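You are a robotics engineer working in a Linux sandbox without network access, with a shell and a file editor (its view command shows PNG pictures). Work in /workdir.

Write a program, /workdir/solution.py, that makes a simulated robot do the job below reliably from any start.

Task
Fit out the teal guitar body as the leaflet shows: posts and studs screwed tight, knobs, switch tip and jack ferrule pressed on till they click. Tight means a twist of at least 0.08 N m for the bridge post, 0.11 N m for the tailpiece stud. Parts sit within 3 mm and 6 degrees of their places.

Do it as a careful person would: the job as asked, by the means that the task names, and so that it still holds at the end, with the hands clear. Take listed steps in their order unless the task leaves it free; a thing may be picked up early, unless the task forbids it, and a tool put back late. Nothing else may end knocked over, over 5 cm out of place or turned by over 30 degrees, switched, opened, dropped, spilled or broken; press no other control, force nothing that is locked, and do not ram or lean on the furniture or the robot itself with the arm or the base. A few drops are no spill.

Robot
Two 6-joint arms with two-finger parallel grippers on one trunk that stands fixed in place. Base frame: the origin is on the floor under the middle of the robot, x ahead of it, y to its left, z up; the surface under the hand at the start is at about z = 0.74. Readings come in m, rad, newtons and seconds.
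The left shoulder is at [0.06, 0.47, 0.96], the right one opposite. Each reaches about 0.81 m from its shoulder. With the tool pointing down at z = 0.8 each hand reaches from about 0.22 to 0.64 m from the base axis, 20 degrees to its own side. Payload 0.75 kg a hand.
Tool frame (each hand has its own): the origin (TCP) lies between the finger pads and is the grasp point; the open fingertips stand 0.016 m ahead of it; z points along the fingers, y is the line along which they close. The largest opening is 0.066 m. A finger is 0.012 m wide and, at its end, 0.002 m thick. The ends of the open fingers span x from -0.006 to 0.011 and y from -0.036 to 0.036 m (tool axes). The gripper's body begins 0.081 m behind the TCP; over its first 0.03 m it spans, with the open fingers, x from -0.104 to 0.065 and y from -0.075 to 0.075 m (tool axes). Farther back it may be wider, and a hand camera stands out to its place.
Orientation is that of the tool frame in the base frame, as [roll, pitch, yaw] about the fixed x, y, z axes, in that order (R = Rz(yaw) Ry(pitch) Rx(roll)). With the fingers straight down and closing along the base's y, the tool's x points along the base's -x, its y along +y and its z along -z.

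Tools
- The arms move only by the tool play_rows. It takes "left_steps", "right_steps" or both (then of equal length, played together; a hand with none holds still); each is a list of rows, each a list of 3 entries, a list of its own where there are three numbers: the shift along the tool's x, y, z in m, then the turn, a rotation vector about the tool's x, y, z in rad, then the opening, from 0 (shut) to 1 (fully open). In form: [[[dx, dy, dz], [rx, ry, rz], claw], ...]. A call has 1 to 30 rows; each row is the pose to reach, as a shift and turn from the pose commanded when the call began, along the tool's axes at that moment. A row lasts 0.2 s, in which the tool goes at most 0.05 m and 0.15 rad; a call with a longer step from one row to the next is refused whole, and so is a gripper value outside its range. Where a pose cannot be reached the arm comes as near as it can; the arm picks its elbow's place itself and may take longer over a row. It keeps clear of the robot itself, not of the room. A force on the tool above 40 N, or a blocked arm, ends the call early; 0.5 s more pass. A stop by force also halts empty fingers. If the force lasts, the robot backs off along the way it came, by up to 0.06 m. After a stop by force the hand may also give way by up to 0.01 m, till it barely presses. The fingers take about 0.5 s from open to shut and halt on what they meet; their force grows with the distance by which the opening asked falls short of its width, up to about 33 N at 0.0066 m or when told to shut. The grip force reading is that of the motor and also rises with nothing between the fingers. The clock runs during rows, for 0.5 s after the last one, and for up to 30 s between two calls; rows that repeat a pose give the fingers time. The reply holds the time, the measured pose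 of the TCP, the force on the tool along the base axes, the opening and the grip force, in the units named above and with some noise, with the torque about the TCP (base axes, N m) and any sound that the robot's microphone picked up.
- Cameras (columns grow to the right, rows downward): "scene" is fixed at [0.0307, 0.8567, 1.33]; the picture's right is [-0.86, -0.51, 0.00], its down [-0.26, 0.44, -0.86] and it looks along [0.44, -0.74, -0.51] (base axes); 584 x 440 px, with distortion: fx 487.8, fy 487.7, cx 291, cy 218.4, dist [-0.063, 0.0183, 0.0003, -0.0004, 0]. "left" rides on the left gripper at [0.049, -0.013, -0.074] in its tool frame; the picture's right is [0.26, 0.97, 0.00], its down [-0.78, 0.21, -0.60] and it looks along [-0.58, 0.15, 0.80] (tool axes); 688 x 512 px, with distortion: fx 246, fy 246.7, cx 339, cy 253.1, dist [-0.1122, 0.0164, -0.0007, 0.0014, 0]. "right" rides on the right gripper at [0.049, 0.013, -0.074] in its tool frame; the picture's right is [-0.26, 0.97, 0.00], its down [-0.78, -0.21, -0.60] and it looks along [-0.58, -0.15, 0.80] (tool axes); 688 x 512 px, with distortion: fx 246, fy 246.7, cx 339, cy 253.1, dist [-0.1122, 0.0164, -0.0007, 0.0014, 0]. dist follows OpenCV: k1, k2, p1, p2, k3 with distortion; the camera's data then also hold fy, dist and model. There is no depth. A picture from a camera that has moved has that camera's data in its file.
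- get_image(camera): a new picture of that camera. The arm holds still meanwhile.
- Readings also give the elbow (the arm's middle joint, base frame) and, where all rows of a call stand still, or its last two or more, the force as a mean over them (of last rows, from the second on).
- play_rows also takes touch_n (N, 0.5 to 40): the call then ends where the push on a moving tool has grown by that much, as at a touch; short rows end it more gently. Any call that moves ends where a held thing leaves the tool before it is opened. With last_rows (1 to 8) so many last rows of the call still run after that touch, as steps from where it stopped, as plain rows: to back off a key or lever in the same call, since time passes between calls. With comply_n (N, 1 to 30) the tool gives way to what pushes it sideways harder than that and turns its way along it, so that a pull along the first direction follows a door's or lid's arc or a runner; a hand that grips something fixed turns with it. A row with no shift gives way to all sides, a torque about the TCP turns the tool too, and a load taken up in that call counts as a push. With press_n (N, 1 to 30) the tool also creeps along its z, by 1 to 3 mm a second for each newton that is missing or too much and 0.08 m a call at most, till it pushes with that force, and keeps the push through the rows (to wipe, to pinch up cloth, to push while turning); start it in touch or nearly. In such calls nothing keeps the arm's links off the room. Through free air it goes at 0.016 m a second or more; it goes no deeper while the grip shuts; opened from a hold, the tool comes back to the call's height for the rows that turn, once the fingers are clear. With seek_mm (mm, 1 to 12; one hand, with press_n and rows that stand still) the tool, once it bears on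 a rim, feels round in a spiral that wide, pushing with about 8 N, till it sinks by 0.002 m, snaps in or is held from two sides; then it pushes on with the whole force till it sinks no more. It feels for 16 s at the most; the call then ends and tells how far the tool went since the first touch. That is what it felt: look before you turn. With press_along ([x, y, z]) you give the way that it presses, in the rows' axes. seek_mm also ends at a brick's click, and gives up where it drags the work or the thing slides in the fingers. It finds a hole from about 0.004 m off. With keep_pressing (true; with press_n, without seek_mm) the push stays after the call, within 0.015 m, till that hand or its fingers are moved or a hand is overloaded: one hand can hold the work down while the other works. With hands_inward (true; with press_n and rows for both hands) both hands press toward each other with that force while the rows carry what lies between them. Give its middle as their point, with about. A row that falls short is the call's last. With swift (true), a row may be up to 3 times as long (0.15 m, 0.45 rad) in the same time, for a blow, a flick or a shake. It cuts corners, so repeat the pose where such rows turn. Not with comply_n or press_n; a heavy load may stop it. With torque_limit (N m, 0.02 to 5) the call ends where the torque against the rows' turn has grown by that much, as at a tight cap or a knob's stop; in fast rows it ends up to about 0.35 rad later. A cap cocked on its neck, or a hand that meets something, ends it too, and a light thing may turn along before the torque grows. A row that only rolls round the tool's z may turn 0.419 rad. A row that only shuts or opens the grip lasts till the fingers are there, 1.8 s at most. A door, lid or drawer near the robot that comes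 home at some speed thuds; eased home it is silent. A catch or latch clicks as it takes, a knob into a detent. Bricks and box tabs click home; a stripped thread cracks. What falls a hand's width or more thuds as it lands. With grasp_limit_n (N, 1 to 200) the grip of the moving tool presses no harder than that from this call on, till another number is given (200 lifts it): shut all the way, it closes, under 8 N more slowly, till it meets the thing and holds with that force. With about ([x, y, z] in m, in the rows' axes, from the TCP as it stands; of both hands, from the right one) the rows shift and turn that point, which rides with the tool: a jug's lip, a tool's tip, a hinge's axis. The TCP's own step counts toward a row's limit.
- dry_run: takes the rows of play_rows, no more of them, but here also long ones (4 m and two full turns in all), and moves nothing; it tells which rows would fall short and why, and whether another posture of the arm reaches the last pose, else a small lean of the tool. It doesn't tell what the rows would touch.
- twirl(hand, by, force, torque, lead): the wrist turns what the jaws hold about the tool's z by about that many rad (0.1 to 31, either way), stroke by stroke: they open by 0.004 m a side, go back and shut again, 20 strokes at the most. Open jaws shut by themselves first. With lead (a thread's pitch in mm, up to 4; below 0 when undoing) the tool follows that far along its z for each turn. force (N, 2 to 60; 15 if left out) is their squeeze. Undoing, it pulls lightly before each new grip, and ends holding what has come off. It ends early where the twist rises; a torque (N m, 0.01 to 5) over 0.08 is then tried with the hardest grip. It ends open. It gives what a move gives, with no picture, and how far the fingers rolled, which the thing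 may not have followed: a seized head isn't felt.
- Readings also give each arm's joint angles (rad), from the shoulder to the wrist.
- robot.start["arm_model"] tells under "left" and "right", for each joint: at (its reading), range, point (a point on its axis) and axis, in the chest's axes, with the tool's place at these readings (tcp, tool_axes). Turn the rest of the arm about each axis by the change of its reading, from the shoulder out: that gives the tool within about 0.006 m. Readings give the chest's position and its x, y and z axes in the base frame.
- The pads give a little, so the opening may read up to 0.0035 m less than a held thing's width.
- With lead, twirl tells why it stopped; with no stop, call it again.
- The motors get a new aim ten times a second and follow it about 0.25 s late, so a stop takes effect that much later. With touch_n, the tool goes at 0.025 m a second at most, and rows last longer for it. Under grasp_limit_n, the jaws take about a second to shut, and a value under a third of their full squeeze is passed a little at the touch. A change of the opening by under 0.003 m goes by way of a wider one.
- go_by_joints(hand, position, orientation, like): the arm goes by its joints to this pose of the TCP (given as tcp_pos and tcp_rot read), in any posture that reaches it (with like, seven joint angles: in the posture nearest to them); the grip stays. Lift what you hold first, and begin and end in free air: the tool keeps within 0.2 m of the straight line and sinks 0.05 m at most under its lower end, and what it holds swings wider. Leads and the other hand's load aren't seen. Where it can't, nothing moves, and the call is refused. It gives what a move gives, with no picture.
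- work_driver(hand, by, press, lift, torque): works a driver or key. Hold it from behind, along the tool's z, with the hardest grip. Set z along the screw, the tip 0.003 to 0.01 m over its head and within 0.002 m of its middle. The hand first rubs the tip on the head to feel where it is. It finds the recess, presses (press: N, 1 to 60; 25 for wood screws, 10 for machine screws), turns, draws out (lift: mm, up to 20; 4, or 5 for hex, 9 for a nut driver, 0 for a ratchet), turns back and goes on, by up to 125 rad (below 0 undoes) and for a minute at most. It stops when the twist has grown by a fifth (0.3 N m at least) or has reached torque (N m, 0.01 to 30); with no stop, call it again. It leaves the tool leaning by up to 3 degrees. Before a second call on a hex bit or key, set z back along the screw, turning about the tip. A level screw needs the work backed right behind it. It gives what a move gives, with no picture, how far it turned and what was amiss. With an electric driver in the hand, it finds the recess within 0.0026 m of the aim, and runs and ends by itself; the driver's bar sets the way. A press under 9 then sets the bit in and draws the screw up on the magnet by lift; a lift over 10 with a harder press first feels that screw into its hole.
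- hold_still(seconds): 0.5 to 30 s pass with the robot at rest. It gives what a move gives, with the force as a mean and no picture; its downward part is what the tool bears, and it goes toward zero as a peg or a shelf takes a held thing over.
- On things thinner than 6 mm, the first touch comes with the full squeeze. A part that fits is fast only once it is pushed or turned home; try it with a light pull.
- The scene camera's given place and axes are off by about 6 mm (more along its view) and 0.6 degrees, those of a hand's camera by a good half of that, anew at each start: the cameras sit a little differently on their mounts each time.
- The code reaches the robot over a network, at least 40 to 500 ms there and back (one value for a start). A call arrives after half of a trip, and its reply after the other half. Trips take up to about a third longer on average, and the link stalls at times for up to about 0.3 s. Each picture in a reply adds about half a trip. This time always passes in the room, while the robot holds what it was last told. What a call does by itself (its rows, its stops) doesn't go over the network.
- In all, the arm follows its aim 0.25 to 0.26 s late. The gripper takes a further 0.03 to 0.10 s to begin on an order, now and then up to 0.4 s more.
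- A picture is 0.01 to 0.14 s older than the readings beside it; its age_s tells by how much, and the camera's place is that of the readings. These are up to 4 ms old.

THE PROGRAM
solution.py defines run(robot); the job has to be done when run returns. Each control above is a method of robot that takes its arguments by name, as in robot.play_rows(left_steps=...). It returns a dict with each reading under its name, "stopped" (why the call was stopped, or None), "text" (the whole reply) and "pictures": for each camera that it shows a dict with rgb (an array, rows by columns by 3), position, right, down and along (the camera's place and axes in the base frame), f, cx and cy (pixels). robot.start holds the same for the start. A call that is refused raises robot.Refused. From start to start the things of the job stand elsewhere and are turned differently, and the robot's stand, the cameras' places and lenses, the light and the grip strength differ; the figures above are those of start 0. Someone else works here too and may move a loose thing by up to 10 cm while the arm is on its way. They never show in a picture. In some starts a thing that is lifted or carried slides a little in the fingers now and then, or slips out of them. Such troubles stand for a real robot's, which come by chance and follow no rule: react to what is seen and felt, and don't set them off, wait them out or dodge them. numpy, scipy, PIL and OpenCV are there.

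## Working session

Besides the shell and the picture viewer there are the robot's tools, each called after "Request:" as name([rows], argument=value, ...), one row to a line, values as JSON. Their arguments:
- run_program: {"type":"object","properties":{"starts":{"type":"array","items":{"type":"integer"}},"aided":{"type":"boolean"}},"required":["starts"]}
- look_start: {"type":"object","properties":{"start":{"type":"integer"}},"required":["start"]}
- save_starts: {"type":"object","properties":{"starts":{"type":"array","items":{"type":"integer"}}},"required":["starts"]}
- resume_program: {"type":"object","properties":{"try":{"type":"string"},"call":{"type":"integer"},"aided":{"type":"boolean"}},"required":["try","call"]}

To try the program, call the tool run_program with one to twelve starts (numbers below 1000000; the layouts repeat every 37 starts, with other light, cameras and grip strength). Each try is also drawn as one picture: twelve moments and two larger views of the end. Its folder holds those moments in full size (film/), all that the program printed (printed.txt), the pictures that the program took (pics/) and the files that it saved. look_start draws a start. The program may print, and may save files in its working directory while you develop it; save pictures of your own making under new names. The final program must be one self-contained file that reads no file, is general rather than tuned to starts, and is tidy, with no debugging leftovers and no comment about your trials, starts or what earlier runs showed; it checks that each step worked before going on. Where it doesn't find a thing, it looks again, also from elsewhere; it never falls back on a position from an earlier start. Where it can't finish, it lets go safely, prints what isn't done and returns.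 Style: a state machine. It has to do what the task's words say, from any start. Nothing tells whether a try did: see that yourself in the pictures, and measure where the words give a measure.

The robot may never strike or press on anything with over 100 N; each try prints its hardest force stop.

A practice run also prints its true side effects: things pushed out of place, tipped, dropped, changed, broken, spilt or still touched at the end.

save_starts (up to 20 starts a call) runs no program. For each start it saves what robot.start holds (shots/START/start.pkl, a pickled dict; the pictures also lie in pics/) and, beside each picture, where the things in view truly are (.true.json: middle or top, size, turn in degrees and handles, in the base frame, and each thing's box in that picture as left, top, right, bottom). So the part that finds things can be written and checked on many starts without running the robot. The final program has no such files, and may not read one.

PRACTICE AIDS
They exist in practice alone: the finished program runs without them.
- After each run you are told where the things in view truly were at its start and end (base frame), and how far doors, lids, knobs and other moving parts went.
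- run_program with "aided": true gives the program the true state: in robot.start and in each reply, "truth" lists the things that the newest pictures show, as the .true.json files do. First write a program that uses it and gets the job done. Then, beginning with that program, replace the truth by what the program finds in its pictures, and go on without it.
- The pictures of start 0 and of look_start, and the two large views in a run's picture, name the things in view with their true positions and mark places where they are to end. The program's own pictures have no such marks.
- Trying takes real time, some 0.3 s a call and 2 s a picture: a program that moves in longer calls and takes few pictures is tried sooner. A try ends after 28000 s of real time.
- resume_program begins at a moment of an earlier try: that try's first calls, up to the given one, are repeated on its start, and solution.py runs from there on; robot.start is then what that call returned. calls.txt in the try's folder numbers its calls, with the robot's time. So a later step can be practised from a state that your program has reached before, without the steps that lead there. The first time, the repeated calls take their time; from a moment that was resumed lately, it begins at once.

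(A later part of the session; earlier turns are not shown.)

```bash
cd /workdir/dev; sed -n 330,695p src/h_job.py; grep -n "LOG\|pickle\|open(" ../solution.py | head
```

```text
            body_shots = self.calibrate(arm)
            if not body_shots:
                print("The guitar body was not found.")
                return State.WITHDRAW
            shots = [self.view((x, 0.36 * arm.side, 0.94), lean=lean)
                     for x, lean in ((0.32, 0), (0.44, 0), (0.56, 0), (0.65, 0.35))]
            overview += body_shots + shots[2:]
            shots = [shot.without([apply(bench.body, BODY.rim * MM)], 1) for shot in shots + body_shots]
            patch = Patch((0.22, min(0, 0.66 * arm.side)), (0.82, max(0.05, 0.72 * arm.side)))
            for kinds in bench.SIDES[arm.name]:
                bench.gather(shots, patch, kinds)
                if GUARD in kinds and not bench.missing(GUARD):
                    bench.fixtures += TRAY.solids(bench.parts[-1].pose)
        bench.add_leaflet(overview)
        return State.NEXT_STEP

    def next_step(self):
        """Takes the steps in their order. Both screws of a pair are put in before either is turned."""
        steps = self.steps_left()
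        if not steps:
            return State.WITHDRAW
        seated = {part.step: part for part in self.bench.parts}
        self.step = min((step for step in steps if step.kind is steps[0].kind), key=lambda step: step in seated)
        self.part, self.fastenings, self.rigour = seated.get(self.step), 0, 1
        if not self.part:
            return State.PLAN
        return State.REACH_SCREW if self.step.thread else self.miss_part()

    def search_from(self, spot):
        """Lines up where to look, nearest first: the areas of the table, and other loose parts of a like size."""
        kind, parts = self.step.kind, sorted(self.bench.parts, key=lambda part: norm(part.middle[:2] - spot))
        self.last_seen, self.areas = spot, [spot, *sorted(self.AREAS, key=lambda area: norm(area - spot))]
        self.lookalikes = [part for part in parts if not part.step and part.kind is not kind and part.kind.grips
                           and 0.4 < part.kind.radius / kind.radius < 2.5]
        return State.SEARCH

    def miss_part(self, doubted=False):
        """Forgets a part that may not be as it was. One that is doubted in spite of a close look is ruled out.

        After a faint one the search goes on, and comes back to its place later.
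        """
        part = self.part
        self.bench.parts.remove(part)
        if doubted and part.sure:
            self.bench.decoys.append(part)
        if not part.faint:
            return self.search_from(part.middle[:2])
        self.areas.insert(3, part.middle[:2])
        return State.SCRUTINISE if self.suspects else State.SEARCH

    def note_mishap(self):
        """The tailpiece lies loose till its studs are in, so it has to be checked again after a mishap with one."""
        for part in self.bench.parts:
            if part.kind is TAILPIECE and self.step.kind is STUD:
                part.fast = False

    def get_over(self, spot):
        """Opens and lifts the hand, and changes to the other one if the spot is on its side."""
        self.arm.opening = FULL_GAP
        self.arm.rise(max(0, FACE + 90 * MM - self.arm.pose[2, 3]), 30 * MM)
        if spot[1] * self.arm.side < -0.03:
            self.use(self.bench.arms[int(spot[1] < 0)])
            self.arm.grip(FULL_GAP)

    def close_shots(self, part):
        self.get_over(part.middle)
        return [self.view_of(part.middle, height, yaw) for height, yaw in ((0.11, None), (0.06, -1.3), (0.06, 1.3))]

    def search(self):
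        """Looks for the step's part in the next area. After the last one it begins anew, and is easier to satisfy."""
        if self.lookalikes and len(self.areas) < 0.6 * len(self.AREAS):
            return State.RECHECK
        if not self.areas and (self.bench.decoys or self.rigour == 1):
            self.bench.decoys, self.rigour = [], 0.7
            return self.search_from(self.last_seen)
        if not self.areas:
            print(f"No {self.step.kind.name} was found.")
            return State.WITHDRAW
        spot = self.areas.pop(0)
        self.get_over(spot)
        shots = [self.view_of((np.clip(spot[0], 0.3, 0.6) + dx, spot[1] + dy, TABLE), 0.18)
                 for dx, dy in ((-0.01, -0.05), (-0.02, 0.05), (0.07, 0.05), (0.08, -0.05))]
        self.suspects = self.bench.suspects(shots, spot, self.step.kind, self.HINT * self.rigour)
        return State.SCRUTINISE if self.suspects else State.SEARCH

    def recheck(self):
        """Looks closely whether what was taken for another part is in truth the one that is sought."""
        bench, kind, other = self.bench, self.step.kind, self.lookalikes.pop(0)
        shots = self.close_shots(other)
        bench.parts.remove(other)
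        bar = max([self.PROOF, *(fit.evidence for fit in bench.weigh(shots, other.kind, [other.pose], 0))])
        self.suspects = [fit for fit in bench.suspects(shots, other.middle[:2], kind, self.PROOF)
                         if fit.evidence > bar and norm(apply(fit.pose, kind.middle) - other.middle) < kind.radius]
        if self.suspects:
            return State.SCRUTINISE
        bench.parts.append(other)
        return State.SEARCH

    def scrutinise(self):
        """Looks at the likeliest suspect from close by and from three sides, to tell which way up it lies."""
        bench, kind = self.bench, self.step.kind
        part = Part(kind, tidied(kind, self.suspects[0].pose), sure=True)
        near = [norm(apply(fit.pose, kind.middle) - part.middle) < kind.radius + 10 * MM for fit in self.suspects]
        guesses = [fit.pose for fit, close in zip(self.suspects, near) if close][:25]
        guesses += [part.pose @ twisted(np.eye(4), np.eye(6)[4] * turn, kind.middle) for turn in HEADINGS[::2]]
        self.suspects = [fit for fit, close in zip(self.suspects, near) if not close][:10]
        bench.parts.append(part)
        shots = self.close_shots(part)
        bench.parts.remove(part)
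        fits = bench.weigh(shots, kind, guesses, self.PROOF * self.rigour)
        if not fits:
            return State.SCRUTINISE if self.suspects else State.SEARCH
        bench.parts.append(replace(part, pose=tidied(kind, fits[0].pose), faint=fits[0].evidence < self.PLAIN))
        return State.PLAN

    def plan(self):
        """Chooses a part for the step, the arm and the grasp."""
        if self.steps_left()[0].kind is not self.step.kind:
            return State.NEXT_STEP
        loose = [part for part in self.bench.parts if part.kind is self.step.kind and not part.step]
        if not loose:
            left = any(self.step.kind in kinds for kinds in Bench.SIDES["left"])
            return self.search_from(self.bench.leads.get(self.step.kind, np.array([0.46, 0.4 if left else -0.35])))
        self.part = min(loose, key=lambda part: apart(part.pose, self.bench.body @ self.step.seat()))
        self.grasps[self.step] += 1
        if self.grasps[self.step] > self.MOST_GRASPS:
            print(f"The {self.step.kind.name} could not be brought to its place.")
            return State.WITHDRAW
        if self.part.sure and self.step.standing(inverse(self.bench.body) @ self.part.pose) < self.step.leeway:
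            self.part.sure = self.part.faint = False
            return State.VERIFY
        self.route = Route(self.bench, self.part, self.step)
        arm, self.grasp, cost = self.route.first_grasp(self.fumbles)
        self.grasps[self.step] += 3 * (cost == np.inf)
        if cost > Route.HOPELESS and self.route.nudge():
            return State.NUDGE
        if cost > 1.6 * Route.HOPELESS and self.part.faint and self.rigour == 1:
            return self.miss_part(doubted=True)
        if cost == np.inf:
            return self.miss_part(doubted=tilt_of(self.part.pose) > 0.1)
        self.load = Load(self.bench, arm, self.part, inverse(self.grasp.tool))
        self.use(arm)
        return State.APPROACH

    def nudge(self):
        """Pushes the far end of a bar away with the shut fingertips, so that a leaning hand can take it."""
        arm, start, end = self.route.nudge()
        self.use(arm)
        arm.grip(0)
        if arm.travel(start, self.bench.relief(), hand_points(0), 15 * MM):
            arm.slide(arm.aim(end), step=4 * MM)
        arm.rise(30 * MM, way=-start[:3, 2])
        return self.miss_part()

    def approach(self):
        """Brings the open hand over the part and looks whether it is still there."""
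        self.arm.opening = min(FULL_GAP, self.grasp.opening + 13 * MM)
        self.hover_over_part()
        return State.TAKE if self.bench.confirm(self.bench.look(self.arm), self.part) else self.miss_part()

    def hover_over_part(self):
        load, part = self.load, self.part
        load.target = inverse(self.bench.body) @ part.pose
        load.way = way_out(load.goal(0))
        clearance = part.top - apply(load.goal(0), hand_points(self.arm.opening))[:, 2].min()
        load.hover(clearance / MM + 16, self.bench.relief(), hand_points(self.arm.opening), 22 * MM)

    def take(self):
        arm, load, part, grasp = self.arm, self.load, self.part, self.grasp
        arm.opening = grasp.opening
        load.target = inverse(self.bench.body) @ part.pose
        if norm(load.sway(load.goal(0))) > 0.012:
            self.hover_over_part()
        settled = load.settle(0, 1.0, 1.3, 1.1)
        planned, load.hold = load.hold, inverse(arm.pose) @ part.pose
        leeway = (3 if grasp.seats else 8) * MM
        for squeeze in (GENTLE, part.kind.squeeze):     # what is barely caught would shoot out of a hard grip
            if arm.gap + MM > grasp.width - leeway:
                arm.grip(0, grasp_limit_n=squeeze)
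        load.gap, self.insertions = arm.gap, 0
        if abs(arm.gap + MM - grasp.width) > leeway or arm.gap < 3 * MM:
            self.fumbles.append(part.pose @ inverse(planned))
            arm.grip(grasp.opening)
            arm.rise(40 * MM, way=load.way)
            return self.miss_part(doubted=load.gap < 3 * MM and self.grasps[self.step] > (3 if settled else 4))
        load.way, part.sure, part.faint = UP, False, False
        load.hold[1, 3] -= apply(load.hold @ inverse(planned), PAD_END)[1]
        load.hold = grasp.give @ load.hold
        if part.kind is TAILPIECE and any(other.kind is STUD and other.step for other in self.bench.parts):
            load.head_for(min(self.step.seat(0) @ part.kind.turns, key=lambda seat: norm(seat - load.target)))
            return State.INSERT     # it hangs on one stud, and is slid back rather than lifted
        return State.CARRY

    def carry(self):
        """Brings the part over its seat or a place to set it down, and looks at it there."""
        arm, load, route, step = self.arm, self.load, self.route, self.step
        for _ in range(3):
            start = arm.pose
            place, pose = route.destination(arm, load.hold, self.grasp.seats and self.insertions < self.MOST_INSERTIONS)
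            seating = place is route.seat
            load.target = (step.seat(0) if seating else inverse(self.bench.body) @ place.pose) @ pose
            points = apply(load.hold, step.kind.cloud)
            clear = route.relief.depths(points, load.goal(0)[None])[0, 0] / MM + 7
            points, margin = np.r_[points, hand_points(arm.gap)], 14 * MM + 0.3 * step.kind.radius
            arrived = load.hover(max(clear, 9 + seating * step.entry), route.relief, points, margin)
            back = (start - arm.pose)[:3, 3]
            if load.lost():
                self.note_mishap()
                self.part.pose = shifted(self.part.pose, back * min(1, 0.08 / (norm(back) + MM)))
                return self.miss_part()
            if not arrived and norm(back[:2]) < 30 * MM:    # it is caught where it was taken
                arm.slide(arm.aim(shifted(arm.pose, back * UP)), step=5 * MM)
                load.let_go()
                return self.miss_part()
            load.inspect()
            if norm(load.sway(load.goal(0))) < 0.015 and load.off_centre() < 6:
                break
        return State.INSERT if seating else State.SET_DOWN

    def set_down(self):
        """Sets the part down for a new grip. One that can't be held upright is left to topple."""
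        load, part = self.load, self.part
        load.touch_down()
        height = load.height()
        load.let_go()
        part.pose = shifted(part.pose, -UP * height * MM)
        return State.PLAN if tilt_of(part.pose) < 0.1 else self.miss_part()

    def insert(self):
        load, step = self.load, self.step
        self.insertions, self.arm.clicked = self.insertions + 1, False
        load.line_up(step.entry + 5, step.entry + 2)
        if step.fixing is Fixing.LAID:
            for _ in range(8):
                load.sink(-0.5, 0.5)
                entered = load.off_centre() < 0.5 + 0.1 * self.insertions
                if entered:
                    break
                load.offset -= 0.6 * load.error() * (1, 1, 0, 0, 0, 1)
        else:
            bottom = max(step.thread.start if step.thread else step.home, load.overhang())
            slack = {Fixing.SCREWED: -0.28 * bottom, Fixing.GUIDED: 2.5, Fixing.PRESSED: 4.5}[step.fixing]
            patience = 0.7 + 0.3 * self.insertions
            entered = (load.feel_in(step.entry, max(step.entry - 2.2 / patience ** 2, bottom + 0.7))
                       and load.work_down(bottom, slack * patience))
        if not entered:
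            self.note_mishap()
        if not entered and not load.lost():
            self.arm.rise((step.entry + 12 - load.height()) * MM, 6 * MM)
            return State.CARRY
        return State.PRESS if step.fixing is Fixing.PRESSED and not load.lost() else self.leave_in_seat()

    def leave_in_seat(self):
        step = self.step
        self.load.let_go(bearing=0.5 * (step.fixing is Fixing.PRESSED))
        self.part.pose = self.bench.body @ step.seat(step.thread and step.thread.start)
        self.part.fast = step.fixing is Fixing.PRESSED and self.arm.clicked
        return State.VERIFY

    def press(self):
        """Presses the part on as it is held, no harder than the fingers can bear. It may click before it is home."""
        for push in (6, 9, 12):
            if not self.arm.clicked or self.load.height() > self.step.home + push / 12:
                self.load.sink(self.load.height() - 0.5, push)
        return self.leave_in_seat()

    def push_home(self):
        """Presses on the part's top with the shut fingertips till it clicks."""
        step, seat = self.step, self.bench.body @ self.step.seat()
        arm, tool = self.bench.reach(apply(seat, step.kind.height * UP))
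        self.use(arm)
        self.load = load = Load(self.bench, arm, self.part, frame(PAD_END) @ inverse(tool) @ seat)
        load.target, arm.clicked = step.seat(0), self.part.fast
        arm.grip(0)
        load.hover(step.home + 14, self.bench.relief(), hand_points(0), 10 * MM)
        load.line_up(step.home + 8, step.home + 5)
        for push in (2, 7, 12, 18, 24):
            if not arm.clicked or push < 15:
                load.sink(min(load.height(), step.home) - 0.5, push)
        arm.rise(30 * MM)
        self.part.fast = arm.clicked
        return State.VERIFY

    def reach_screw(self):
        self.load = screw = Screw(self.bench, self.part)
        self.use(screw.arm)
        screw.arm.opening = screw.opening + 8 * MM      # a loose screw may lean in its bushing
        screw.hover(screw.level + 24, self.bench.relief(), hand_points(screw.arm.opening), 16 * MM)
        self.bench.look(screw.arm)
        return State.RUN_DOWN

    def run_down(self):
        """One stroke with a light grip: long and brisk while the screw is surely far from home."""
        screw = self.load
        if screw.near_home() or self.fastenings > 1:
            resisted = screw.stroke(1.7, Screw.STEADY, 21, 0.07)
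        else:
            resisted = screw.stroke(screw.angle_left - 3.2, Screw.BRISK, 13, 0.07)
        if not screw.gripped() or screw.overdue() and not resisted:
            return self.leave_screw()
        return State.TIGHTEN if resisted else State.RUN_DOWN

    def tighten(self):
        """One slow stroke with a hard grip, which stalls where the screw resists with more than its due twist."""
        screw, due = self.load, self.step.thread.torque
        stalled = screw.stroke(0.6, Screw.SLOW, 300 * due, due + 0.045 - 0.008 * screw.balks)
        self.part.fast = screw.gripped() and screw.tight()
        if self.part.fast or not screw.gripped():
            return self.leave_screw()
        return State.TIGHTEN if stalled else State.RUN_DOWN

    def leave_screw(self):
        self.arm.grip(self.arm.gap + 4 * MM, grasp_limit_n=200)
        self.arm.rise(30 * MM)
        if self.part.fast:
            self.part.pose = self.bench.body @ self.step.seat()
        return State.VERIFY

    def verify(self):
        """Looks whether the part sits in its place, if need be from three sides."""
        arm, bench, part, step, kind = self.arm, self.bench, self.part, self.step, self.step.kind
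        arm.grip(kind.grips[0].width * MM + 26 * MM)
        bench.calibration.loosen_body(1 * MM)
        shots = [bench.look(arm)]
        for turn in (-1.2, 1.2, None):
            fit = bench.examine(shots, part)
            standing = step.standing(inverse(bench.body) @ fit.pose)
            if fit.support > (0.72 if turn else 0.55) * kind.support and standing < step.leeway:
                return self.fasten(bench.gauge(shots, step) if step.thread else standing)
            if turn:
                shots.append(self.view_of(part.middle, 0.06, turn))
        part.step, part.fast = None, False
        self.note_mishap()
        if fit.support < 0.95 * kind.support:
            return self.miss_part()
        part.pose = tidied(kind, fit.pose)
        return State.PLAN

    def fasten(self, standing):
        """Goes on from a part that sits in its seat, so many mm over its home."""
        part, step = self.part, self.step
        newly, part.step, self.fastenings = part.step is None, step, self.fastenings + 1
        part.fast = part.fast or step.fixing in (Fixing.LAID, Fixing.GUIDED)
        seen = self.bench.body @ step.seat(step.home + standing)
        if step.thread and (seen - part.pose)[2, 3] > 2 * MM:
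            part.pose, part.fast = seen, False
        proud = newly and step.fixing is Fixing.PRESSED and standing > 3
        if part.fast and not proud or newly and step.thread:
            return State.NEXT_STEP
        if self.fastenings > self.MOST_FASTENINGS:
            print(f"The {step.kind.name} is in its place but could not be made fast.")
            return State.WITHDRAW
        return State.REACH_SCREW if step.thread else State.PUSH_HOME

    def withdraw(self):
        """Lowers what the hand may still hold till it rests, lets go and gets clear."""
        arm = self.arm
        if arm.opening < MM and arm.gap > 3 * MM:
            arm.slide(shifted(arm.command, UP * (TABLE - arm.pose[2, 3])), step=5 * MM, touch_n=5)
            arm.grip(arm.gap + SPARE)
        self.park(arm)
        return State.END


def run(robot):
    Job(robot).run()
```

Request:
run_program(starts=[34,35,36,200,301,402,503,604,705,806])

```text
start 34: the program ran to its end; ended at 2016 s after 992 calls; force stops 0; side effects: none; picture: runs/038_start34/film.png
truly, at the start (base frame, m): neck pickup middle [0.325, -0.245, 0.752], turned 86.0 degrees; pickup ring middle [0.451, -0.239, 0.744], turned -93.0 degrees; bridge pickup middle [0.371, -0.352, 0.752], turned 79.0 degrees; pickup ring middle [0.727, -0.407, 0.744], turned 47.0 degrees; guitar bridge middle [0.559, -0.474, 0.746], turned 153.0 degrees; tailpiece middle [0.691, -0.284, 0.746], turned 59.0 degrees; white pickguard middle [0.546, 0.423, 0.758], turned -92.0 degrees; switch washer middle [0.472, 0.481, 0.757], turned -92.0 degrees; bridge post middle [0.362, -0.471, 0.754], turned 125.0 degrees; tailpiece stud middle [0.305, -0.311, 0.755], turned -20.0 degrees; bridge post middle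 [0.39, -0.411, 0.754], turned -59.0 degrees; tailpiece stud middle [0.663, -0.266, 0.76], turned -81.0 degrees; volume knob middle [0.356, 0.337, 0.747], turned -37.0 degrees; volume knob middle [0.455, 0.291, 0.747], turned 45.0 degrees; tone knob middle [0.65, 0.268, 0.747], turned 10.0 degrees; tone knob middle [0.409, 0.424, 0.747], turned 85.0 degrees
truly, at the end (base frame, m): neck pickup middle [0.463, -0.058, 0.782], turned 90.0 degrees; pickup ring middle [0.463, 0.028, 0.788], turned 90.0 degrees; bridge pickup middle [0.462, 0.027, 0.782], turned -90.0 degrees; pickup ring middle [0.464, -0.057, 0.788], turned 90.0 degrees; guitar bridge middle [0.462, 0.079, 0.798], turned -90.0 degrees; tailpiece middle [0.462, 0.128, 0.79], turned 90.0 degrees; white pickguard middle [0.39, -0.026, 0.785], turned -90.0 degrees; switch washer middle [0.547, -0.108, 0.785], turned -126.0 degrees; bridge post middle [0.425, 0.079, 0.788], turned -142.0 degrees; tailpiece stud middle [0.503, 0.127, 0.788], turned -17.0 degrees; bridge post middle [0.499, 0.079, 0.788], turned -9.0 degrees; tailpiece stud middle [0.421, 0.127, 0.788], turned -118.0 degrees; volume knob middle [0.332, 0.116, 0.794], turned -67.0 degrees; volume knob middle [0.372, 0.086, 0.794], turned 30.0 degrees; tone knob middle [0.337, 0.177, 0.794], turned -20.0 degrees; tone knob middle [0.377, 0.159, 0.794], turned 42.0 degrees

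start 35: the program ran to its end; ended at 1792 s after 986 calls; force stops 0; side effects: none; picture: runs/038_start35/film.png
truly, at the start (base frame, m): neck pickup middle [0.547, -0.466, 0.752], turned 117.0 degrees; pickup ring middle [0.708, -0.293, 0.744], turned -5.0 degrees; bridge pickup middle [0.295, -0.309, 0.752], turned 140.0 degrees; pickup ring middle [0.482, -0.266, 0.744], turned -174.0 degrees; guitar bridge middle [0.379, -0.469, 0.746], turned -99.0 degrees; tailpiece middle [0.708, -0.387, 0.746], turned 87.0 degrees; white pickguard middle [0.573, 0.375, 0.758], turned -90.0 degrees; switch washer middle [0.498, 0.43, 0.757], turned -90.0 degrees; bridge post middle [0.509, -0.369, 0.754], turned -86.0 degrees; tailpiece stud middle [0.337, -0.375, 0.755], turned 158.0 degrees; bridge post middle [0.354, -0.415, 0.754], turned 127.0 degrees; tailpiece stud middle [0.486, -0.269, 0.748], turned 102.0 degrees; volume knob middle [0.438, 0.378, 0.747], turned 72.0 degrees; volume knob middle [0.435, 0.502, 0.747], turned -173.0 degrees; tone knob middle [0.641, 0.443, 0.747], turned 50.0 degrees; tone knob middle [0.318, 0.293, 0.747], turned 135.0 degrees
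truly, at the end (base frame, m): neck pickup middle [0.463, -0.06, 0.782], turned 90.0 degrees; pickup ring middle [0.463, -0.06, 0.788], turned 91.0 degrees; bridge pickup middle [0.463, 0.027, 0.782], turned -90.0 degrees; pickup ring middle [0.464, 0.027, 0.788], turned 90.0 degrees; guitar bridge middle [0.462, 0.079, 0.798], turned 90.0 degrees; tailpiece middle [0.462, 0.127, 0.79], turned -89.0 degrees; white pickguard middle [0.39, -0.026, 0.785], turned -89.0 degrees; switch washer middle [0.548, -0.108, 0.785], turned -114.0 degrees; bridge post middle [0.425, 0.079, 0.788], turned 99.0 degrees; volume knob middle [0.372, 0.085, 0.794], turned 44.0 degrees; volume knob middle [0.332, 0.115, 0.794], turned 129.0 degrees; tone knob middle [0.337, 0.176, 0.794], turned 8.0 degrees; tone knob middle [0.377, 0.158, 0.794], turned 122.0 degrees; switch tip middle [0.548, -0.108, 0.8], turned 64.0 degrees; jack ferrule middle [0.412, 0.213, 0.782], turned -110.0 degrees; trim board middle [0.538, 0.375, 0.751], turned -90.0 degrees

start 36: the program ran to its end; ended at 1986 s after 996 calls; force stops 0; side effects: none; picture: runs/038_start36/film.png
truly, at the start (base frame, m): neck pickup middle [0.279, -0.292, 0.752], turned 163.0 degrees; pickup ring middle [0.658, -0.447, 0.744], turned -179.0 degrees; bridge pickup middle [0.417, -0.239, 0.752], turned -81.0 degrees; pickup ring middle [0.5, -0.424, 0.744], turned -167.0 degrees; guitar bridge middle [0.378, -0.38, 0.746], turned -80.0 degrees; tailpiece middle [0.378, -0.48, 0.746], turned -21.0 degrees; white pickguard middle [0.558, 0.352, 0.758], turned -90.0 degrees; switch washer middle [0.483, 0.407, 0.757], turned -90.0 degrees; bridge post middle [0.452, -0.318, 0.754], turned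 -175.0 degrees; tailpiece stud middle [0.487, -0.506, 0.755], turned -102.0 degrees; bridge post middle [0.635, -0.264, 0.754], turned -71.0 degrees; tailpiece stud middle [0.687, -0.338, 0.755], turned -62.0 degrees; volume knob middle [0.34, 0.321, 0.747], turned -41.0 degrees; volume knob middle [0.271, 0.373, 0.747], turned -42.0 degrees; tone knob middle [0.707, 0.25, 0.747], turned -8.0 degrees; tone knob middle [0.338, 0.457, 0.747], turned 76.0 degrees
truly, at the end (base frame, m): neck pickup middle [0.463, -0.059, 0.782], turned -90.0 degrees; pickup ring middle [0.463, -0.059, 0.788], turned -90.0 degrees; bridge pickup middle [0.463, 0.027, 0.782], turned 90.0 degrees; pickup ring middle [0.463, 0.028, 0.788], turned 90.0 degrees; guitar bridge middle [0.462, 0.08, 0.798], turned 90.0 degrees; tailpiece middle [0.462, 0.127, 0.79], turned 90.0 degrees; white pickguard middle [0.39, -0.026, 0.785], turned -89.0 degrees; switch washer middle [0.547, -0.109, 0.785], turned -130.0 degrees; bridge post middle [0.426, 0.079, 0.788], turned -175.0 degrees; tailpiece stud middle [0.421, 0.127, 0.788], turned 4.0 degrees; tailpiece stud middle [0.503, 0.127, 0.788], turned 76.0 degrees; volume knob middle [0.373, 0.086, 0.794], turned -56.0 degrees; volume knob middle [0.332, 0.116, 0.794], turned -72.0 degrees; tone knob middle [0.337, 0.177, 0.794], turned 37.0 degrees; tone knob middle [0.377, 0.159, 0.794], turned 29.0 degrees; switch tip middle [0.547, -0.108, 0.8], turned -76.0 degrees

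start 200: the program ran to its end; ended at 2584 s after 1315 calls; force stops 13, the hardest at 53 N; side effects: none; picture: runs/038_start200/film.png
truly, at the start (base frame, m): neck pickup middle [0.328, -0.149, 0.752], turned -53.0 degrees; pickup ring middle [0.437, -0.149, 0.744], turned -70.0 degrees; bridge pickup middle [0.43, -0.332, 0.752], turned -74.0 degrees; pickup ring middle [0.478, -0.258, 0.744], turned -80.0 degrees; guitar bridge middle [0.532, -0.352, 0.746], turned 179.0 degrees; tailpiece middle [0.339, -0.246, 0.746], turned -103.0 degrees; white pickguard middle [0.573, 0.475, 0.758], turned -90.0 degrees; switch washer middle [0.498, 0.53, 0.757], turned -90.0 degrees; bridge post middle [0.346, -0.31, 0.754], turned -83.0 degrees; tailpiece stud middle [0.346, -0.37, 0.755], turned 112.0 degrees; bridge post middle [0.515, -0.181, 0.754], turned 141.0 degrees; tailpiece stud middle [0.484, -0.429, 0.755], turned -13.0 degrees; volume knob middle [0.372, 0.383, 0.747], turned 61.0 degrees; volume knob middle [0.304, 0.437, 0.747], turned 91.0 degrees; tone knob middle [0.375, 0.431, 0.747], turned 2.0 degrees; tone knob middle [0.366, 0.499, 0.747], turned 30.0 degrees
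truly, at the end (base frame, m): neck pickup middle [0.328, -0.149, 0.752], turned -53.0 degrees; pickup ring middle [0.437, -0.149, 0.744], turned -70.0 degrees; bridge pickup middle [0.43, -0.332, 0.752], turned -74.0 degrees; pickup ring middle [0.478, -0.258, 0.744], turned -80.0 degrees; guitar bridge middle [0.532, -0.352, 0.746], turned 179.0 degrees; tailpiece middle [0.424, 0.439, 0.746], turned 144.0 degrees; white pickguard middle [0.573, 0.475, 0.758], turned -90.0 degrees; switch washer middle [0.498, 0.53, 0.757], turned -90.0 degrees; bridge post middle [0.425, 0.179, 0.788], turned -19.0 degrees; tailpiece stud middle [0.451, 0.472, 0.755], turned 70.0 degrees; bridge post middle [0.499, 0.179, 0.788], turned -158.0 degrees; tailpiece stud middle [0.484, -0.429, 0.755], turned -13.0 degrees; volume knob middle [0.396, 0.354, 0.747], turned 48.0 degrees; volume knob middle [0.304, 0.437, 0.747], turned 91.0 degrees; tone knob middle [0.388, 0.453, 0.747], turned 44.0 degrees; tone knob middle [0.366, 0.499, 0.747], turned 30.0 degrees
The tailpiece could not be brought to its place.
Not done: the tailpiece.
Not done: the tailpiece stud.
Not done: the tailpiece stud.
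Not done: the bridge.
Not done: the black pickup.
Not done: the silver pickup.
Not done: the pickup ring.
Not done: the pickup ring.
Not done: the pickguard.
Not done: the jack ferrule.
Not done: the switch washer.
Not done: the switch tip.
Not done: the black knob.
Not done: the black knob.
Not done: the amber knob.
Not done: the amber knob.

start 301: the program ran to its end; ended at 1499 s after 877 calls; force stops 0; side effects: none; picture: runs/038_start301/film.png
truly, at the start (base frame, m): neck pickup middle [0.337, -0.193, 0.752], turned -91.0 degrees; pickup ring middle [0.578, -0.443, 0.744], turned -137.0 degrees; bridge pickup middle [0.723, -0.279, 0.752], turned 140.0 degrees; pickup ring middle [0.449, -0.194, 0.744], turned 93.0 degrees; guitar bridge middle [0.342, -0.297, 0.746], turned -12.0 degrees; tailpiece middle [0.325, -0.401, 0.746], turned 65.0 degrees; white pickguard middle [0.589, 0.431, 0.758], turned -91.0 degrees; switch washer middle [0.515, 0.488, 0.757], turned -91.0 degrees; bridge post middle [0.467, -0.301, 0.754], turned -109.0 degrees; tailpiece stud middle [0.492, -0.237, 0.755], turned 17.0 degrees; bridge post middle [0.286, -0.339, 0.754], turned 117.0 degrees; tailpiece stud middle [0.392, -0.311, 0.755], turned 44.0 degrees; volume knob middle [0.267, 0.166, 0.747], turned -99.0 degrees; volume knob middle [0.298, 0.401, 0.747], turned -133.0 degrees; tone knob middle [0.409, 0.565, 0.747], turned -150.0 degrees; tone knob middle [0.433, 0.517, 0.747], turned -12.0 degrees
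truly, at the end (base frame, m): neck pickup middle [0.461, -0.009, 0.782], turned 90.0 degrees; pickup ring middle [0.461, -0.009, 0.788], turned 91.0 degrees; bridge pickup middle [0.46, 0.077, 0.782], turned -89.0 degrees; pickup ring middle [0.461, 0.077, 0.788], turned -89.0 degrees; guitar bridge middle [0.46, 0.13, 0.798], turned 90.0 degrees; tailpiece middle [0.459, 0.178, 0.79], turned 90.0 degrees; white pickguard middle [0.389, 0.024, 0.785], turned -89.0 degrees; switch washer middle [0.547, -0.057, 0.785], turned -113.0 degrees; bridge post middle [0.498, 0.13, 0.788], turned -87.0 degrees; tailpiece stud middle [0.501, 0.178, 0.788], turned 94.0 degrees; bridge post middle [0.424, 0.129, 0.788], turned 75.0 degrees; tailpiece stud middle [0.419, 0.177, 0.788], turned 124.0 degrees; volume knob middle [0.371, 0.136, 0.794], turned -144.0 degrees; volume knob middle [0.33, 0.166, 0.794], turned -163.0 degrees; tone knob middle [0.335, 0.227, 0.794], turned 150.0 degrees; tone knob middle [0.375, 0.209, 0.794], turned -57.0 degrees

start 402: the program ran to its end; ended at 1685 s after 964 calls; force stops 0; side effects: none; picture: runs/038_start402/film.png
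truly, at the start (base frame, m): neck pickup middle [0.5, -0.461, 0.752], turned -120.0 degrees; pickup ring middle [0.459, -0.248, 0.744], turned -103.0 degrees; bridge pickup middle [0.382, -0.354, 0.752], turned -3.0 degrees; pickup ring middle [0.48, -0.33, 0.744], turned -94.0 degrees; guitar bridge middle [0.393, -0.46, 0.746], turned -9.0 degrees; tailpiece middle [0.708, -0.396, 0.746], turned 8.0 degrees; white pickguard middle [0.573, 0.375, 0.758], turned -90.0 degrees; switch washer middle [0.498, 0.43, 0.757], turned -90.0 degrees; bridge post middle [0.321, -0.26, 0.754], turned 96.0 degrees; tailpiece stud middle [0.285, -0.385, 0.755], turned 172.0 degrees; bridge post middle [0.702, -0.268, 0.754], turned 147.0 degrees; tailpiece stud middle [0.319, -0.324, 0.755], turned -88.0 degrees; volume knob middle [0.363, 0.451, 0.747], turned 132.0 degrees; volume knob middle [0.401, 0.513, 0.747], turned 28.0 degrees; tone knob middle [0.408, 0.336, 0.747], turned -80.0 degrees; tone knob middle [0.306, 0.367, 0.747], turned 82.0 degrees
truly, at the end (base frame, m): neck pickup middle [0.463, -0.056, 0.782], turned -90.0 degrees; pickup ring middle [0.462, 0.028, 0.788], turned 90.0 degrees; bridge pickup middle [0.462, 0.028, 0.782], turned 90.0 degrees; pickup ring middle [0.463, -0.056, 0.788], turned -90.0 degrees; guitar bridge middle [0.462, 0.081, 0.798], turned 90.0 degrees; tailpiece middle [0.462, 0.129, 0.79], turned -90.0 degrees; white pickguard middle [0.39, -0.024, 0.785], turned -90.0 degrees; switch washer middle [0.546, -0.107, 0.785], turned -21.0 degrees; tailpiece stud middle [0.421, 0.129, 0.788], turned -104.0 degrees; bridge post middle [0.425, 0.081, 0.788], turned 142.0 degrees; tailpiece stud middle [0.503, 0.129, 0.788], turned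 -8.0 degrees; volume knob middle [0.372, 0.088, 0.794], turned 87.0 degrees; volume knob middle [0.332, 0.118, 0.794], turned -32.0 degrees; tone knob middle [0.377, 0.161, 0.794], turned -110.0 degrees; tone knob middle [0.337, 0.179, 0.794], turned 68.0 degrees; switch tip middle [0.546, -0.107, 0.8], turned -28.0 degrees

start 503: the program ran to its end; ended at 1879 s after 858 calls; force stops 0; side effects: none; picture: runs/038_start503/film.png
truly, at the start (base frame, m): neck pickup middle [0.265, -0.248, 0.752], turned 29.0 degrees; pickup ring middle [0.41, -0.192, 0.744], turned 85.0 degrees; bridge pickup middle [0.603, -0.211, 0.752], turned 47.0 degrees; pickup ring middle [0.551, -0.423, 0.744], turned 76.0 degrees; guitar bridge middle [0.277, -0.362, 0.746], turned -127.0 degrees; tailpiece middle [0.397, -0.415, 0.746], turned 32.0 degrees; white pickguard middle [0.523, 0.425, 0.758], turned -90.0 degrees; switch washer middle [0.448, 0.48, 0.757], turned -90.0 degrees; bridge post middle [0.698, -0.281, 0.754], turned -45.0 degrees; tailpiece stud middle [0.404, -0.4, 0.755], turned -156.0 degrees; bridge post middle [0.535, -0.42, 0.75], turned -25.0 degrees; tailpiece stud middle [0.373, -0.28, 0.748], turned -39.0 degrees; volume knob middle [0.542, 0.56, 0.747], turned -163.0 degrees; volume knob middle [0.253, 0.462, 0.747], turned 97.0 degrees; tone knob middle [0.366, 0.478, 0.747], turned 10.0 degrees; tone knob middle [0.286, 0.352, 0.747], turned 15.0 degrees
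truly, at the end (base frame, m): neck pickup middle [0.411, -0.008, 0.782], turned -89.0 degrees; pickup ring middle [0.412, 0.079, 0.788], turned -89.0 degrees; bridge pickup middle [0.411, 0.078, 0.782], turned 91.0 degrees; pickup ring middle [0.411, -0.007, 0.788], turned 91.0 degrees; guitar bridge middle [0.409, 0.131, 0.798], turned 91.0 degrees; tailpiece middle [0.408, 0.179, 0.79], turned 91.0 degrees; white pickguard middle [0.338, 0.024, 0.785], turned -89.0 degrees; switch washer middle [0.496, -0.056, 0.785], turned 158.0 degrees; tailpiece stud middle [0.45, 0.179, 0.788], turned -78.0 degrees; bridge post middle [0.373, 0.13, 0.788], turned 80.0 degrees; tailpiece stud middle [0.368, 0.178, 0.788], turned -75.0 degrees; volume knob middle [0.279, 0.166, 0.794], turned 122.0 degrees; volume knob middle [0.32, 0.137, 0.794], turned 37.0 degrees; tone knob middle [0.284, 0.227, 0.794], turned -34.0 degrees; tone knob middle [0.324, 0.21, 0.794], turned -1.0 degrees; switch tip middle [0.496, -0.056, 0.8], turned 89.0 degrees

start 604: the program ran to its end; ended at 1762 s after 839 calls; force stops 0; side effects: none; picture: runs/038_start604/film.png
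truly, at the start (base frame, m): neck pickup middle [0.295, -0.138, 0.752], turned -89.0 degrees; pickup ring middle [0.441, -0.21, 0.744], turned 93.0 degrees; bridge pickup middle [0.317, -0.274, 0.752], turned 130.0 degrees; pickup ring middle [0.548, -0.356, 0.744], turned -85.0 degrees; guitar bridge middle [0.235, -0.243, 0.746], turned -156.0 degrees; tailpiece middle [0.434, -0.313, 0.746], turned -86.0 degrees; white pickguard middle [0.552, 0.487, 0.758], turned -90.0 degrees; switch washer middle [0.477, 0.542, 0.757], turned -90.0 degrees; bridge post middle [0.391, -0.429, 0.754], turned 44.0 degrees; tailpiece stud middle [0.429, -0.148, 0.755], turned 35.0 degrees; bridge post middle [0.462, -0.271, 0.754], turned 128.0 degrees; tailpiece stud middle [0.364, -0.154, 0.755], turned -98.0 degrees; volume knob middle [0.337, 0.439, 0.747], turned 172.0 degrees; volume knob middle [0.247, 0.42, 0.747], turned 44.0 degrees; tone knob middle [0.366, 0.632, 0.747], turned 95.0 degrees; tone knob middle [0.341, 0.496, 0.747], turned -74.0 degrees
truly, at the end (base frame, m): neck pickup middle [0.412, 0.043, 0.782], turned 90.0 degrees; pickup ring middle [0.412, 0.127, 0.788], turned 90.0 degrees; bridge pickup middle [0.411, 0.127, 0.782], turned 90.0 degrees; pickup ring middle [0.413, 0.043, 0.788], turned 90.0 degrees; guitar bridge middle [0.411, 0.18, 0.798], turned 90.0 degrees; tailpiece middle [0.41, 0.228, 0.79], turned 90.0 degrees; white pickguard middle [0.34, 0.074, 0.785], turned -90.0 degrees; switch washer middle [0.496, -0.007, 0.785], turned 160.0 degrees; bridge post middle [0.374, 0.18, 0.788], turned 120.0 degrees; tailpiece stud middle [0.452, 0.228, 0.788], turned 68.0 degrees; bridge post middle [0.448, 0.18, 0.788], turned -170.0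 degrees; tailpiece stud middle [0.37, 0.228, 0.788], turned -30.0 degrees; volume knob middle [0.281, 0.216, 0.794], turned 126.0 degrees; volume knob middle [0.321, 0.186, 0.794], turned 14.0 degrees; tone knob middle [0.285, 0.277, 0.794], turned 20.0 degrees; tone knob middle [0.326, 0.259, 0.794], turned -119.0 degrees

start 705: the program ran to its end; ended at 1975 s after 1113 calls; force stops 0; side effects: none; picture: runs/038_start705/film.png
truly, at the start (base frame, m): neck pickup middle [0.491, -0.147, 0.752], turned -87.0 degrees; pickup ring middle [0.676, -0.304, 0.744], turned 160.0 degrees; bridge pickup middle [0.319, -0.186, 0.752], turned 123.0 degrees; pickup ring middle [0.583, -0.377, 0.744], turned -161.0 degrees; guitar bridge middle [0.356, -0.299, 0.746], turned -157.0 degrees; tailpiece middle [0.453, -0.271, 0.746], turned 45.0 degrees; white pickguard middle [0.549, 0.48, 0.758], turned -81.0 degrees; switch washer middle [0.465, 0.522, 0.757], turned -81.0 degrees; bridge post middle [0.449, -0.378, 0.754], turned -89.0 degrees; tailpiece stud middle [0.409, -0.385, 0.755], turned 148.0 degrees; bridge post middle [0.629, -0.263, 0.754], turned -65.0 degrees; tailpiece stud middle [0.516, -0.238, 0.749], turned -179.0 degrees; volume knob middle [0.388, 0.44, 0.747], turned 10.0 degrees; volume knob middle [0.292, 0.376, 0.747], turned -10.0 degrees; tone knob middle [0.4, 0.535, 0.747], turned 106.0 degrees; jack ferrule middle [0.346, 0.505, 0.75], turned 57.0 degrees
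truly, at the end (base frame, m): neck pickup middle [0.462, 0.043, 0.782], turned -89.0 degrees; pickup ring middle [0.461, 0.128, 0.788], turned -90.0 degrees; bridge pickup middle [0.461, 0.128, 0.782], turned 90.0 degrees; pickup ring middle [0.463, 0.043, 0.788], turned 91.0 degrees; guitar bridge middle [0.462, 0.18, 0.798], turned -90.0 degrees; tailpiece middle [0.461, 0.228, 0.79], turned 90.0 degrees; white pickguard middle [0.39, 0.075, 0.785], turned -89.0 degrees; switch washer middle [0.547, -0.008, 0.785], turned -67.0 degrees; bridge post middle [0.499, 0.181, 0.788], turned -9.0 degrees; tailpiece stud middle [0.502, 0.229, 0.788], turned -105.0 degrees; bridge post middle [0.425, 0.18, 0.788], turned 3.0 degrees; tailpiece stud middle [0.42, 0.228, 0.788], turned -149.0 degrees; volume knob middle [0.332, 0.217, 0.794], turned -31.0 degrees; volume knob middle [0.372, 0.187, 0.794], turned -26.0 degrees; tone knob middle [0.376, 0.26, 0.794], turned 60.0 degrees; tone knob middle [0.336, 0.278, 0.794], turned -44.0 degrees

start 806: the program ran to its end; ended at 1993 s after 948 calls; force stops 0; side effects: none; picture: runs/038_start806/film.png
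truly, at the start (base frame, m): neck pickup middle [0.362, -0.17, 0.752], turned 93.0 degrees; pickup ring middle [0.435, -0.384, 0.744], turned 77.0 degrees; bridge pickup middle [0.721, -0.213, 0.752], turned 56.0 degrees; pickup ring middle [0.474, -0.239, 0.744], turned -98.0 degrees; guitar bridge middle [0.349, -0.27, 0.746], turned 147.0 degrees; tailpiece middle [0.524, -0.38, 0.746], turned -2.0 degrees; white pickguard middle [0.552, 0.475, 0.758], turned -87.0 degrees; switch washer middle [0.473, 0.526, 0.757], turned -87.0 degrees; bridge post middle [0.432, -0.232, 0.762], turned -76.0 degrees; tailpiece stud middle [0.445, -0.312, 0.755], turned 34.0 degrees; bridge post middle [0.289, -0.142, 0.754], turned 180.0 degrees; tailpiece stud middle [0.64, -0.218, 0.755], turned 81.0 degrees; volume knob middle [0.317, 0.438, 0.747], turned 153.0 degrees; volume knob middle [0.357, 0.549, 0.747], turned 27.0 degrees; tone knob middle [0.406, 0.404, 0.747], turned -104.0 degrees; tone knob middle [0.734, 0.387, 0.747], turned 100.0 degrees
truly, at the end (base frame, m): neck pickup middle [0.463, 0.041, 0.782], turned -89.0 degrees; pickup ring middle [0.464, 0.041, 0.788], turned -89.0 degrees; bridge pickup middle [0.462, 0.127, 0.782], turned -90.0 degrees; pickup ring middle [0.462, 0.127, 0.788], turned -90.0 degrees; guitar bridge middle [0.462, 0.18, 0.798], turned -90.0 degrees; white pickguard middle [0.391, 0.073, 0.785], turned -90.0 degrees; switch washer middle [0.548, -0.009, 0.785], turned -87.0 degrees; bridge post middle [0.426, 0.179, 0.788], turned -24.0 degrees; bridge post middle [0.5, 0.179, 0.788], turned -127.0 degrees; volume knob middle [0.373, 0.186, 0.794], turned 108.0 degrees; volume knob middle [0.333, 0.216, 0.794], turned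 -32.0 degrees; tone knob middle [0.378, 0.259, 0.794], turned -119.0 degrees; tone knob middle [0.338, 0.277, 0.794], turned 11.0 degrees; switch tip middle [0.548, -0.009, 0.8], turned -158.0 degrees; jack ferrule middle [0.413, 0.313, 0.782], turned -142.0 degrees; trim board middle [0.516, 0.473, 0.751], turned -87.0 degrees
```

```bash
cd /workdir; cp solution.py dev/old/solution_038.py; cp -r dev/src dev/old/src_038; cd runs; ls 038_start200 038_start200/film; ls 038_start200/pics | grep png | wc -l; head -5 038_start200/calls.txt; grep -n -i "stop" 038_start200/calls.txt | head -40; cat ../dev/sh.py
```

```text
038_start200:
calls.txt
film
film.png
pics
printed.txt
solution.py

038_start200/film:
00_0s.png
01_73s.png
02_147s.png
03_231s.png
04_366s.png
05_583s.png
06_800s.png
07_1147s.png
08_1435s.png
09_1789s.png
10_2106s.png
11_2584s.png
233
1 2.2 s go_by_joints
2 4.0 s go_by_joints
3 4.2 s get_image
4 6.1 s go_by_joints
5 6.3 s get_image
# usage: sh.py run first last [scale cols]  -> /tmp/a.png  (contact sheet of a run's pics by index)
import sys,glob,cv2,numpy as np,os
fs=sorted(glob.glob('/workdir/runs/%s/pics/*.png'%sys.argv[1]),key=lambda f:int(os.path.basename(f).split('_')[0]))[3:]
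calls=[l.split()[0] for l in open('/workdir/runs/%s/calls.txt'%sys.argv[1]) if 'get_image' in l]
idx=list(range(len(fs)))
sel=idx[int(sys.argv[2]):(int(sys.argv[3]) or None)] if ',' not in sys.argv[2] else [int(x) for x in sys.argv[2].split(',') if x]
sc=float(sys.argv[4]) if len(sys.argv)>4 else .5; cols=int(sys.argv[5]) if len(sys.argv)>5 else 4
ims=[]
for i in sel:
    im=cv2.resize(cv2.imread(fs[i]),None,fx=sc,fy=sc,interpolation=cv2.INTER_AREA if sc<1 else cv2.INTER_CUBIC); cv2.putText(im,'%d #%s %s'%(i,calls[i],os.path.basename(fs[i])[:-4]),(3,14),0,.5,(0,255,255),1); ims.append(im)
while len(ims)%cols: ims.append(0*ims[0])
cv2.imwrite('/tmp/a.png',np.vstack([np.hstack(ims[i:i+cols]) for i in range(0,len(ims),cols)])); print(len(fs),len(calls))
```

View /workdir/runs/038_start200/film.png

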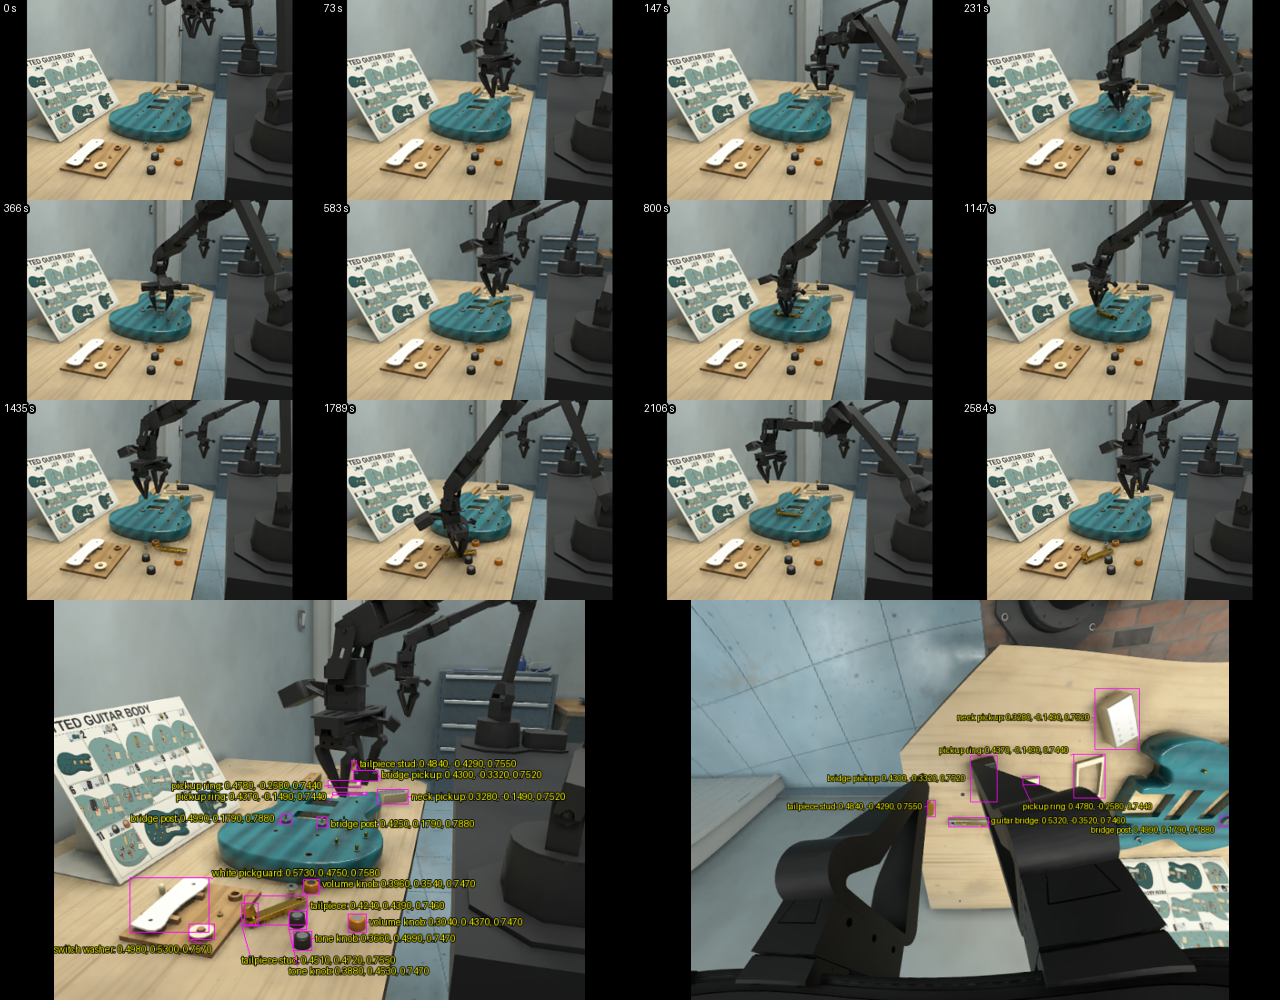

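```bash
cd /workdir/dev; python3 sh.py 038_start200 22 58 0.4 6; awk '/get_image/{printf "%s:%s ", $1,$2}' ../runs/038_start200/calls.txt | cut -c1-1500
```

```text
230 230
3:4.2 5:6.3 8:11.9 11:16.1 14:19.6 17:22.7 20:25.9 23:28.9 26:55.7 28:57.9 31:63.5 34:67.7 37:71.9 40:74.9 43:78.3 46:81.3 48:115.0 59:131.5 69:147.3 80:163.8 89:175.8 93:183.0 100:194.8 110:210.6 117:221.9 119:225.1 121:228.1 130:246.6 132:249.7 143:267.4 145:274.8 178:358.7 180:362.0 221:461.8 225:474.1 230:480.5 234:484.5 238:488.6 242:492.7 247:528.0 251:533.0 255:538.6 257:550.0 267:565.1 278:588.0 287:603.3 300:618.3 308:627.1 312:634.5 319:646.4 329:662.5 341:680.5 351:694.4 355:699.0 359:704.9 364:711.8 368:716.0 372:720.3 376:724.7 381:760.3 385:764.9 389:770.7 391:780.2 400:793.5 410:805.3 412:810.4 417:815.6 421:819.8 425:824.3 429:828.4 434:861.7 438:866.3 442:872.1 444:878.1 454:894.8 467:917.4 471:922.2 475:928.0 480:934.4 484:938.5 488:942.8 492:947.1 497:982.8 501:987.4 505:993.0 507:1003.2 516:1016.8 518:1020.0 526:1029.8 528:1034.2 533:1039.5 537:1043.7 541:1048.2 545:1052.2 550:1079.2 554:1083.9 558:1089.6 560:1095.2 568:1107.0 578:1126.9 588:1147.6 598:1167.7 608:1188.5 619:1200.7 623:1204.9 627:1209.3 631:1213.7 636:1249.3 640:1253.8 644:1259.5 646:1268.1 655:1283.1 667:1301.4 671:1305.7 675:1309.8 679:1314.0 684:1349.3 688:1353.9 692:1359.7 694:1372.3 707:1391.2 711:1395.5 715:1399.6 719:1403.8 724:1439.0 728:1443.6 732:1449.4 734:1460.9 742:1475.2 753:1488.6 757:1492.8 761:1496.9 765:1500.9 770:1536.3 774:1541.0 778:1546.7 780:1555.7 788:1567.8 802:1582.1 806:1587.0 810:1594.0 815:1602.0 819:1606.2 823:1610.5 827:1615.0 832:1650.5 836:1655.2 840:1661.0 
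```

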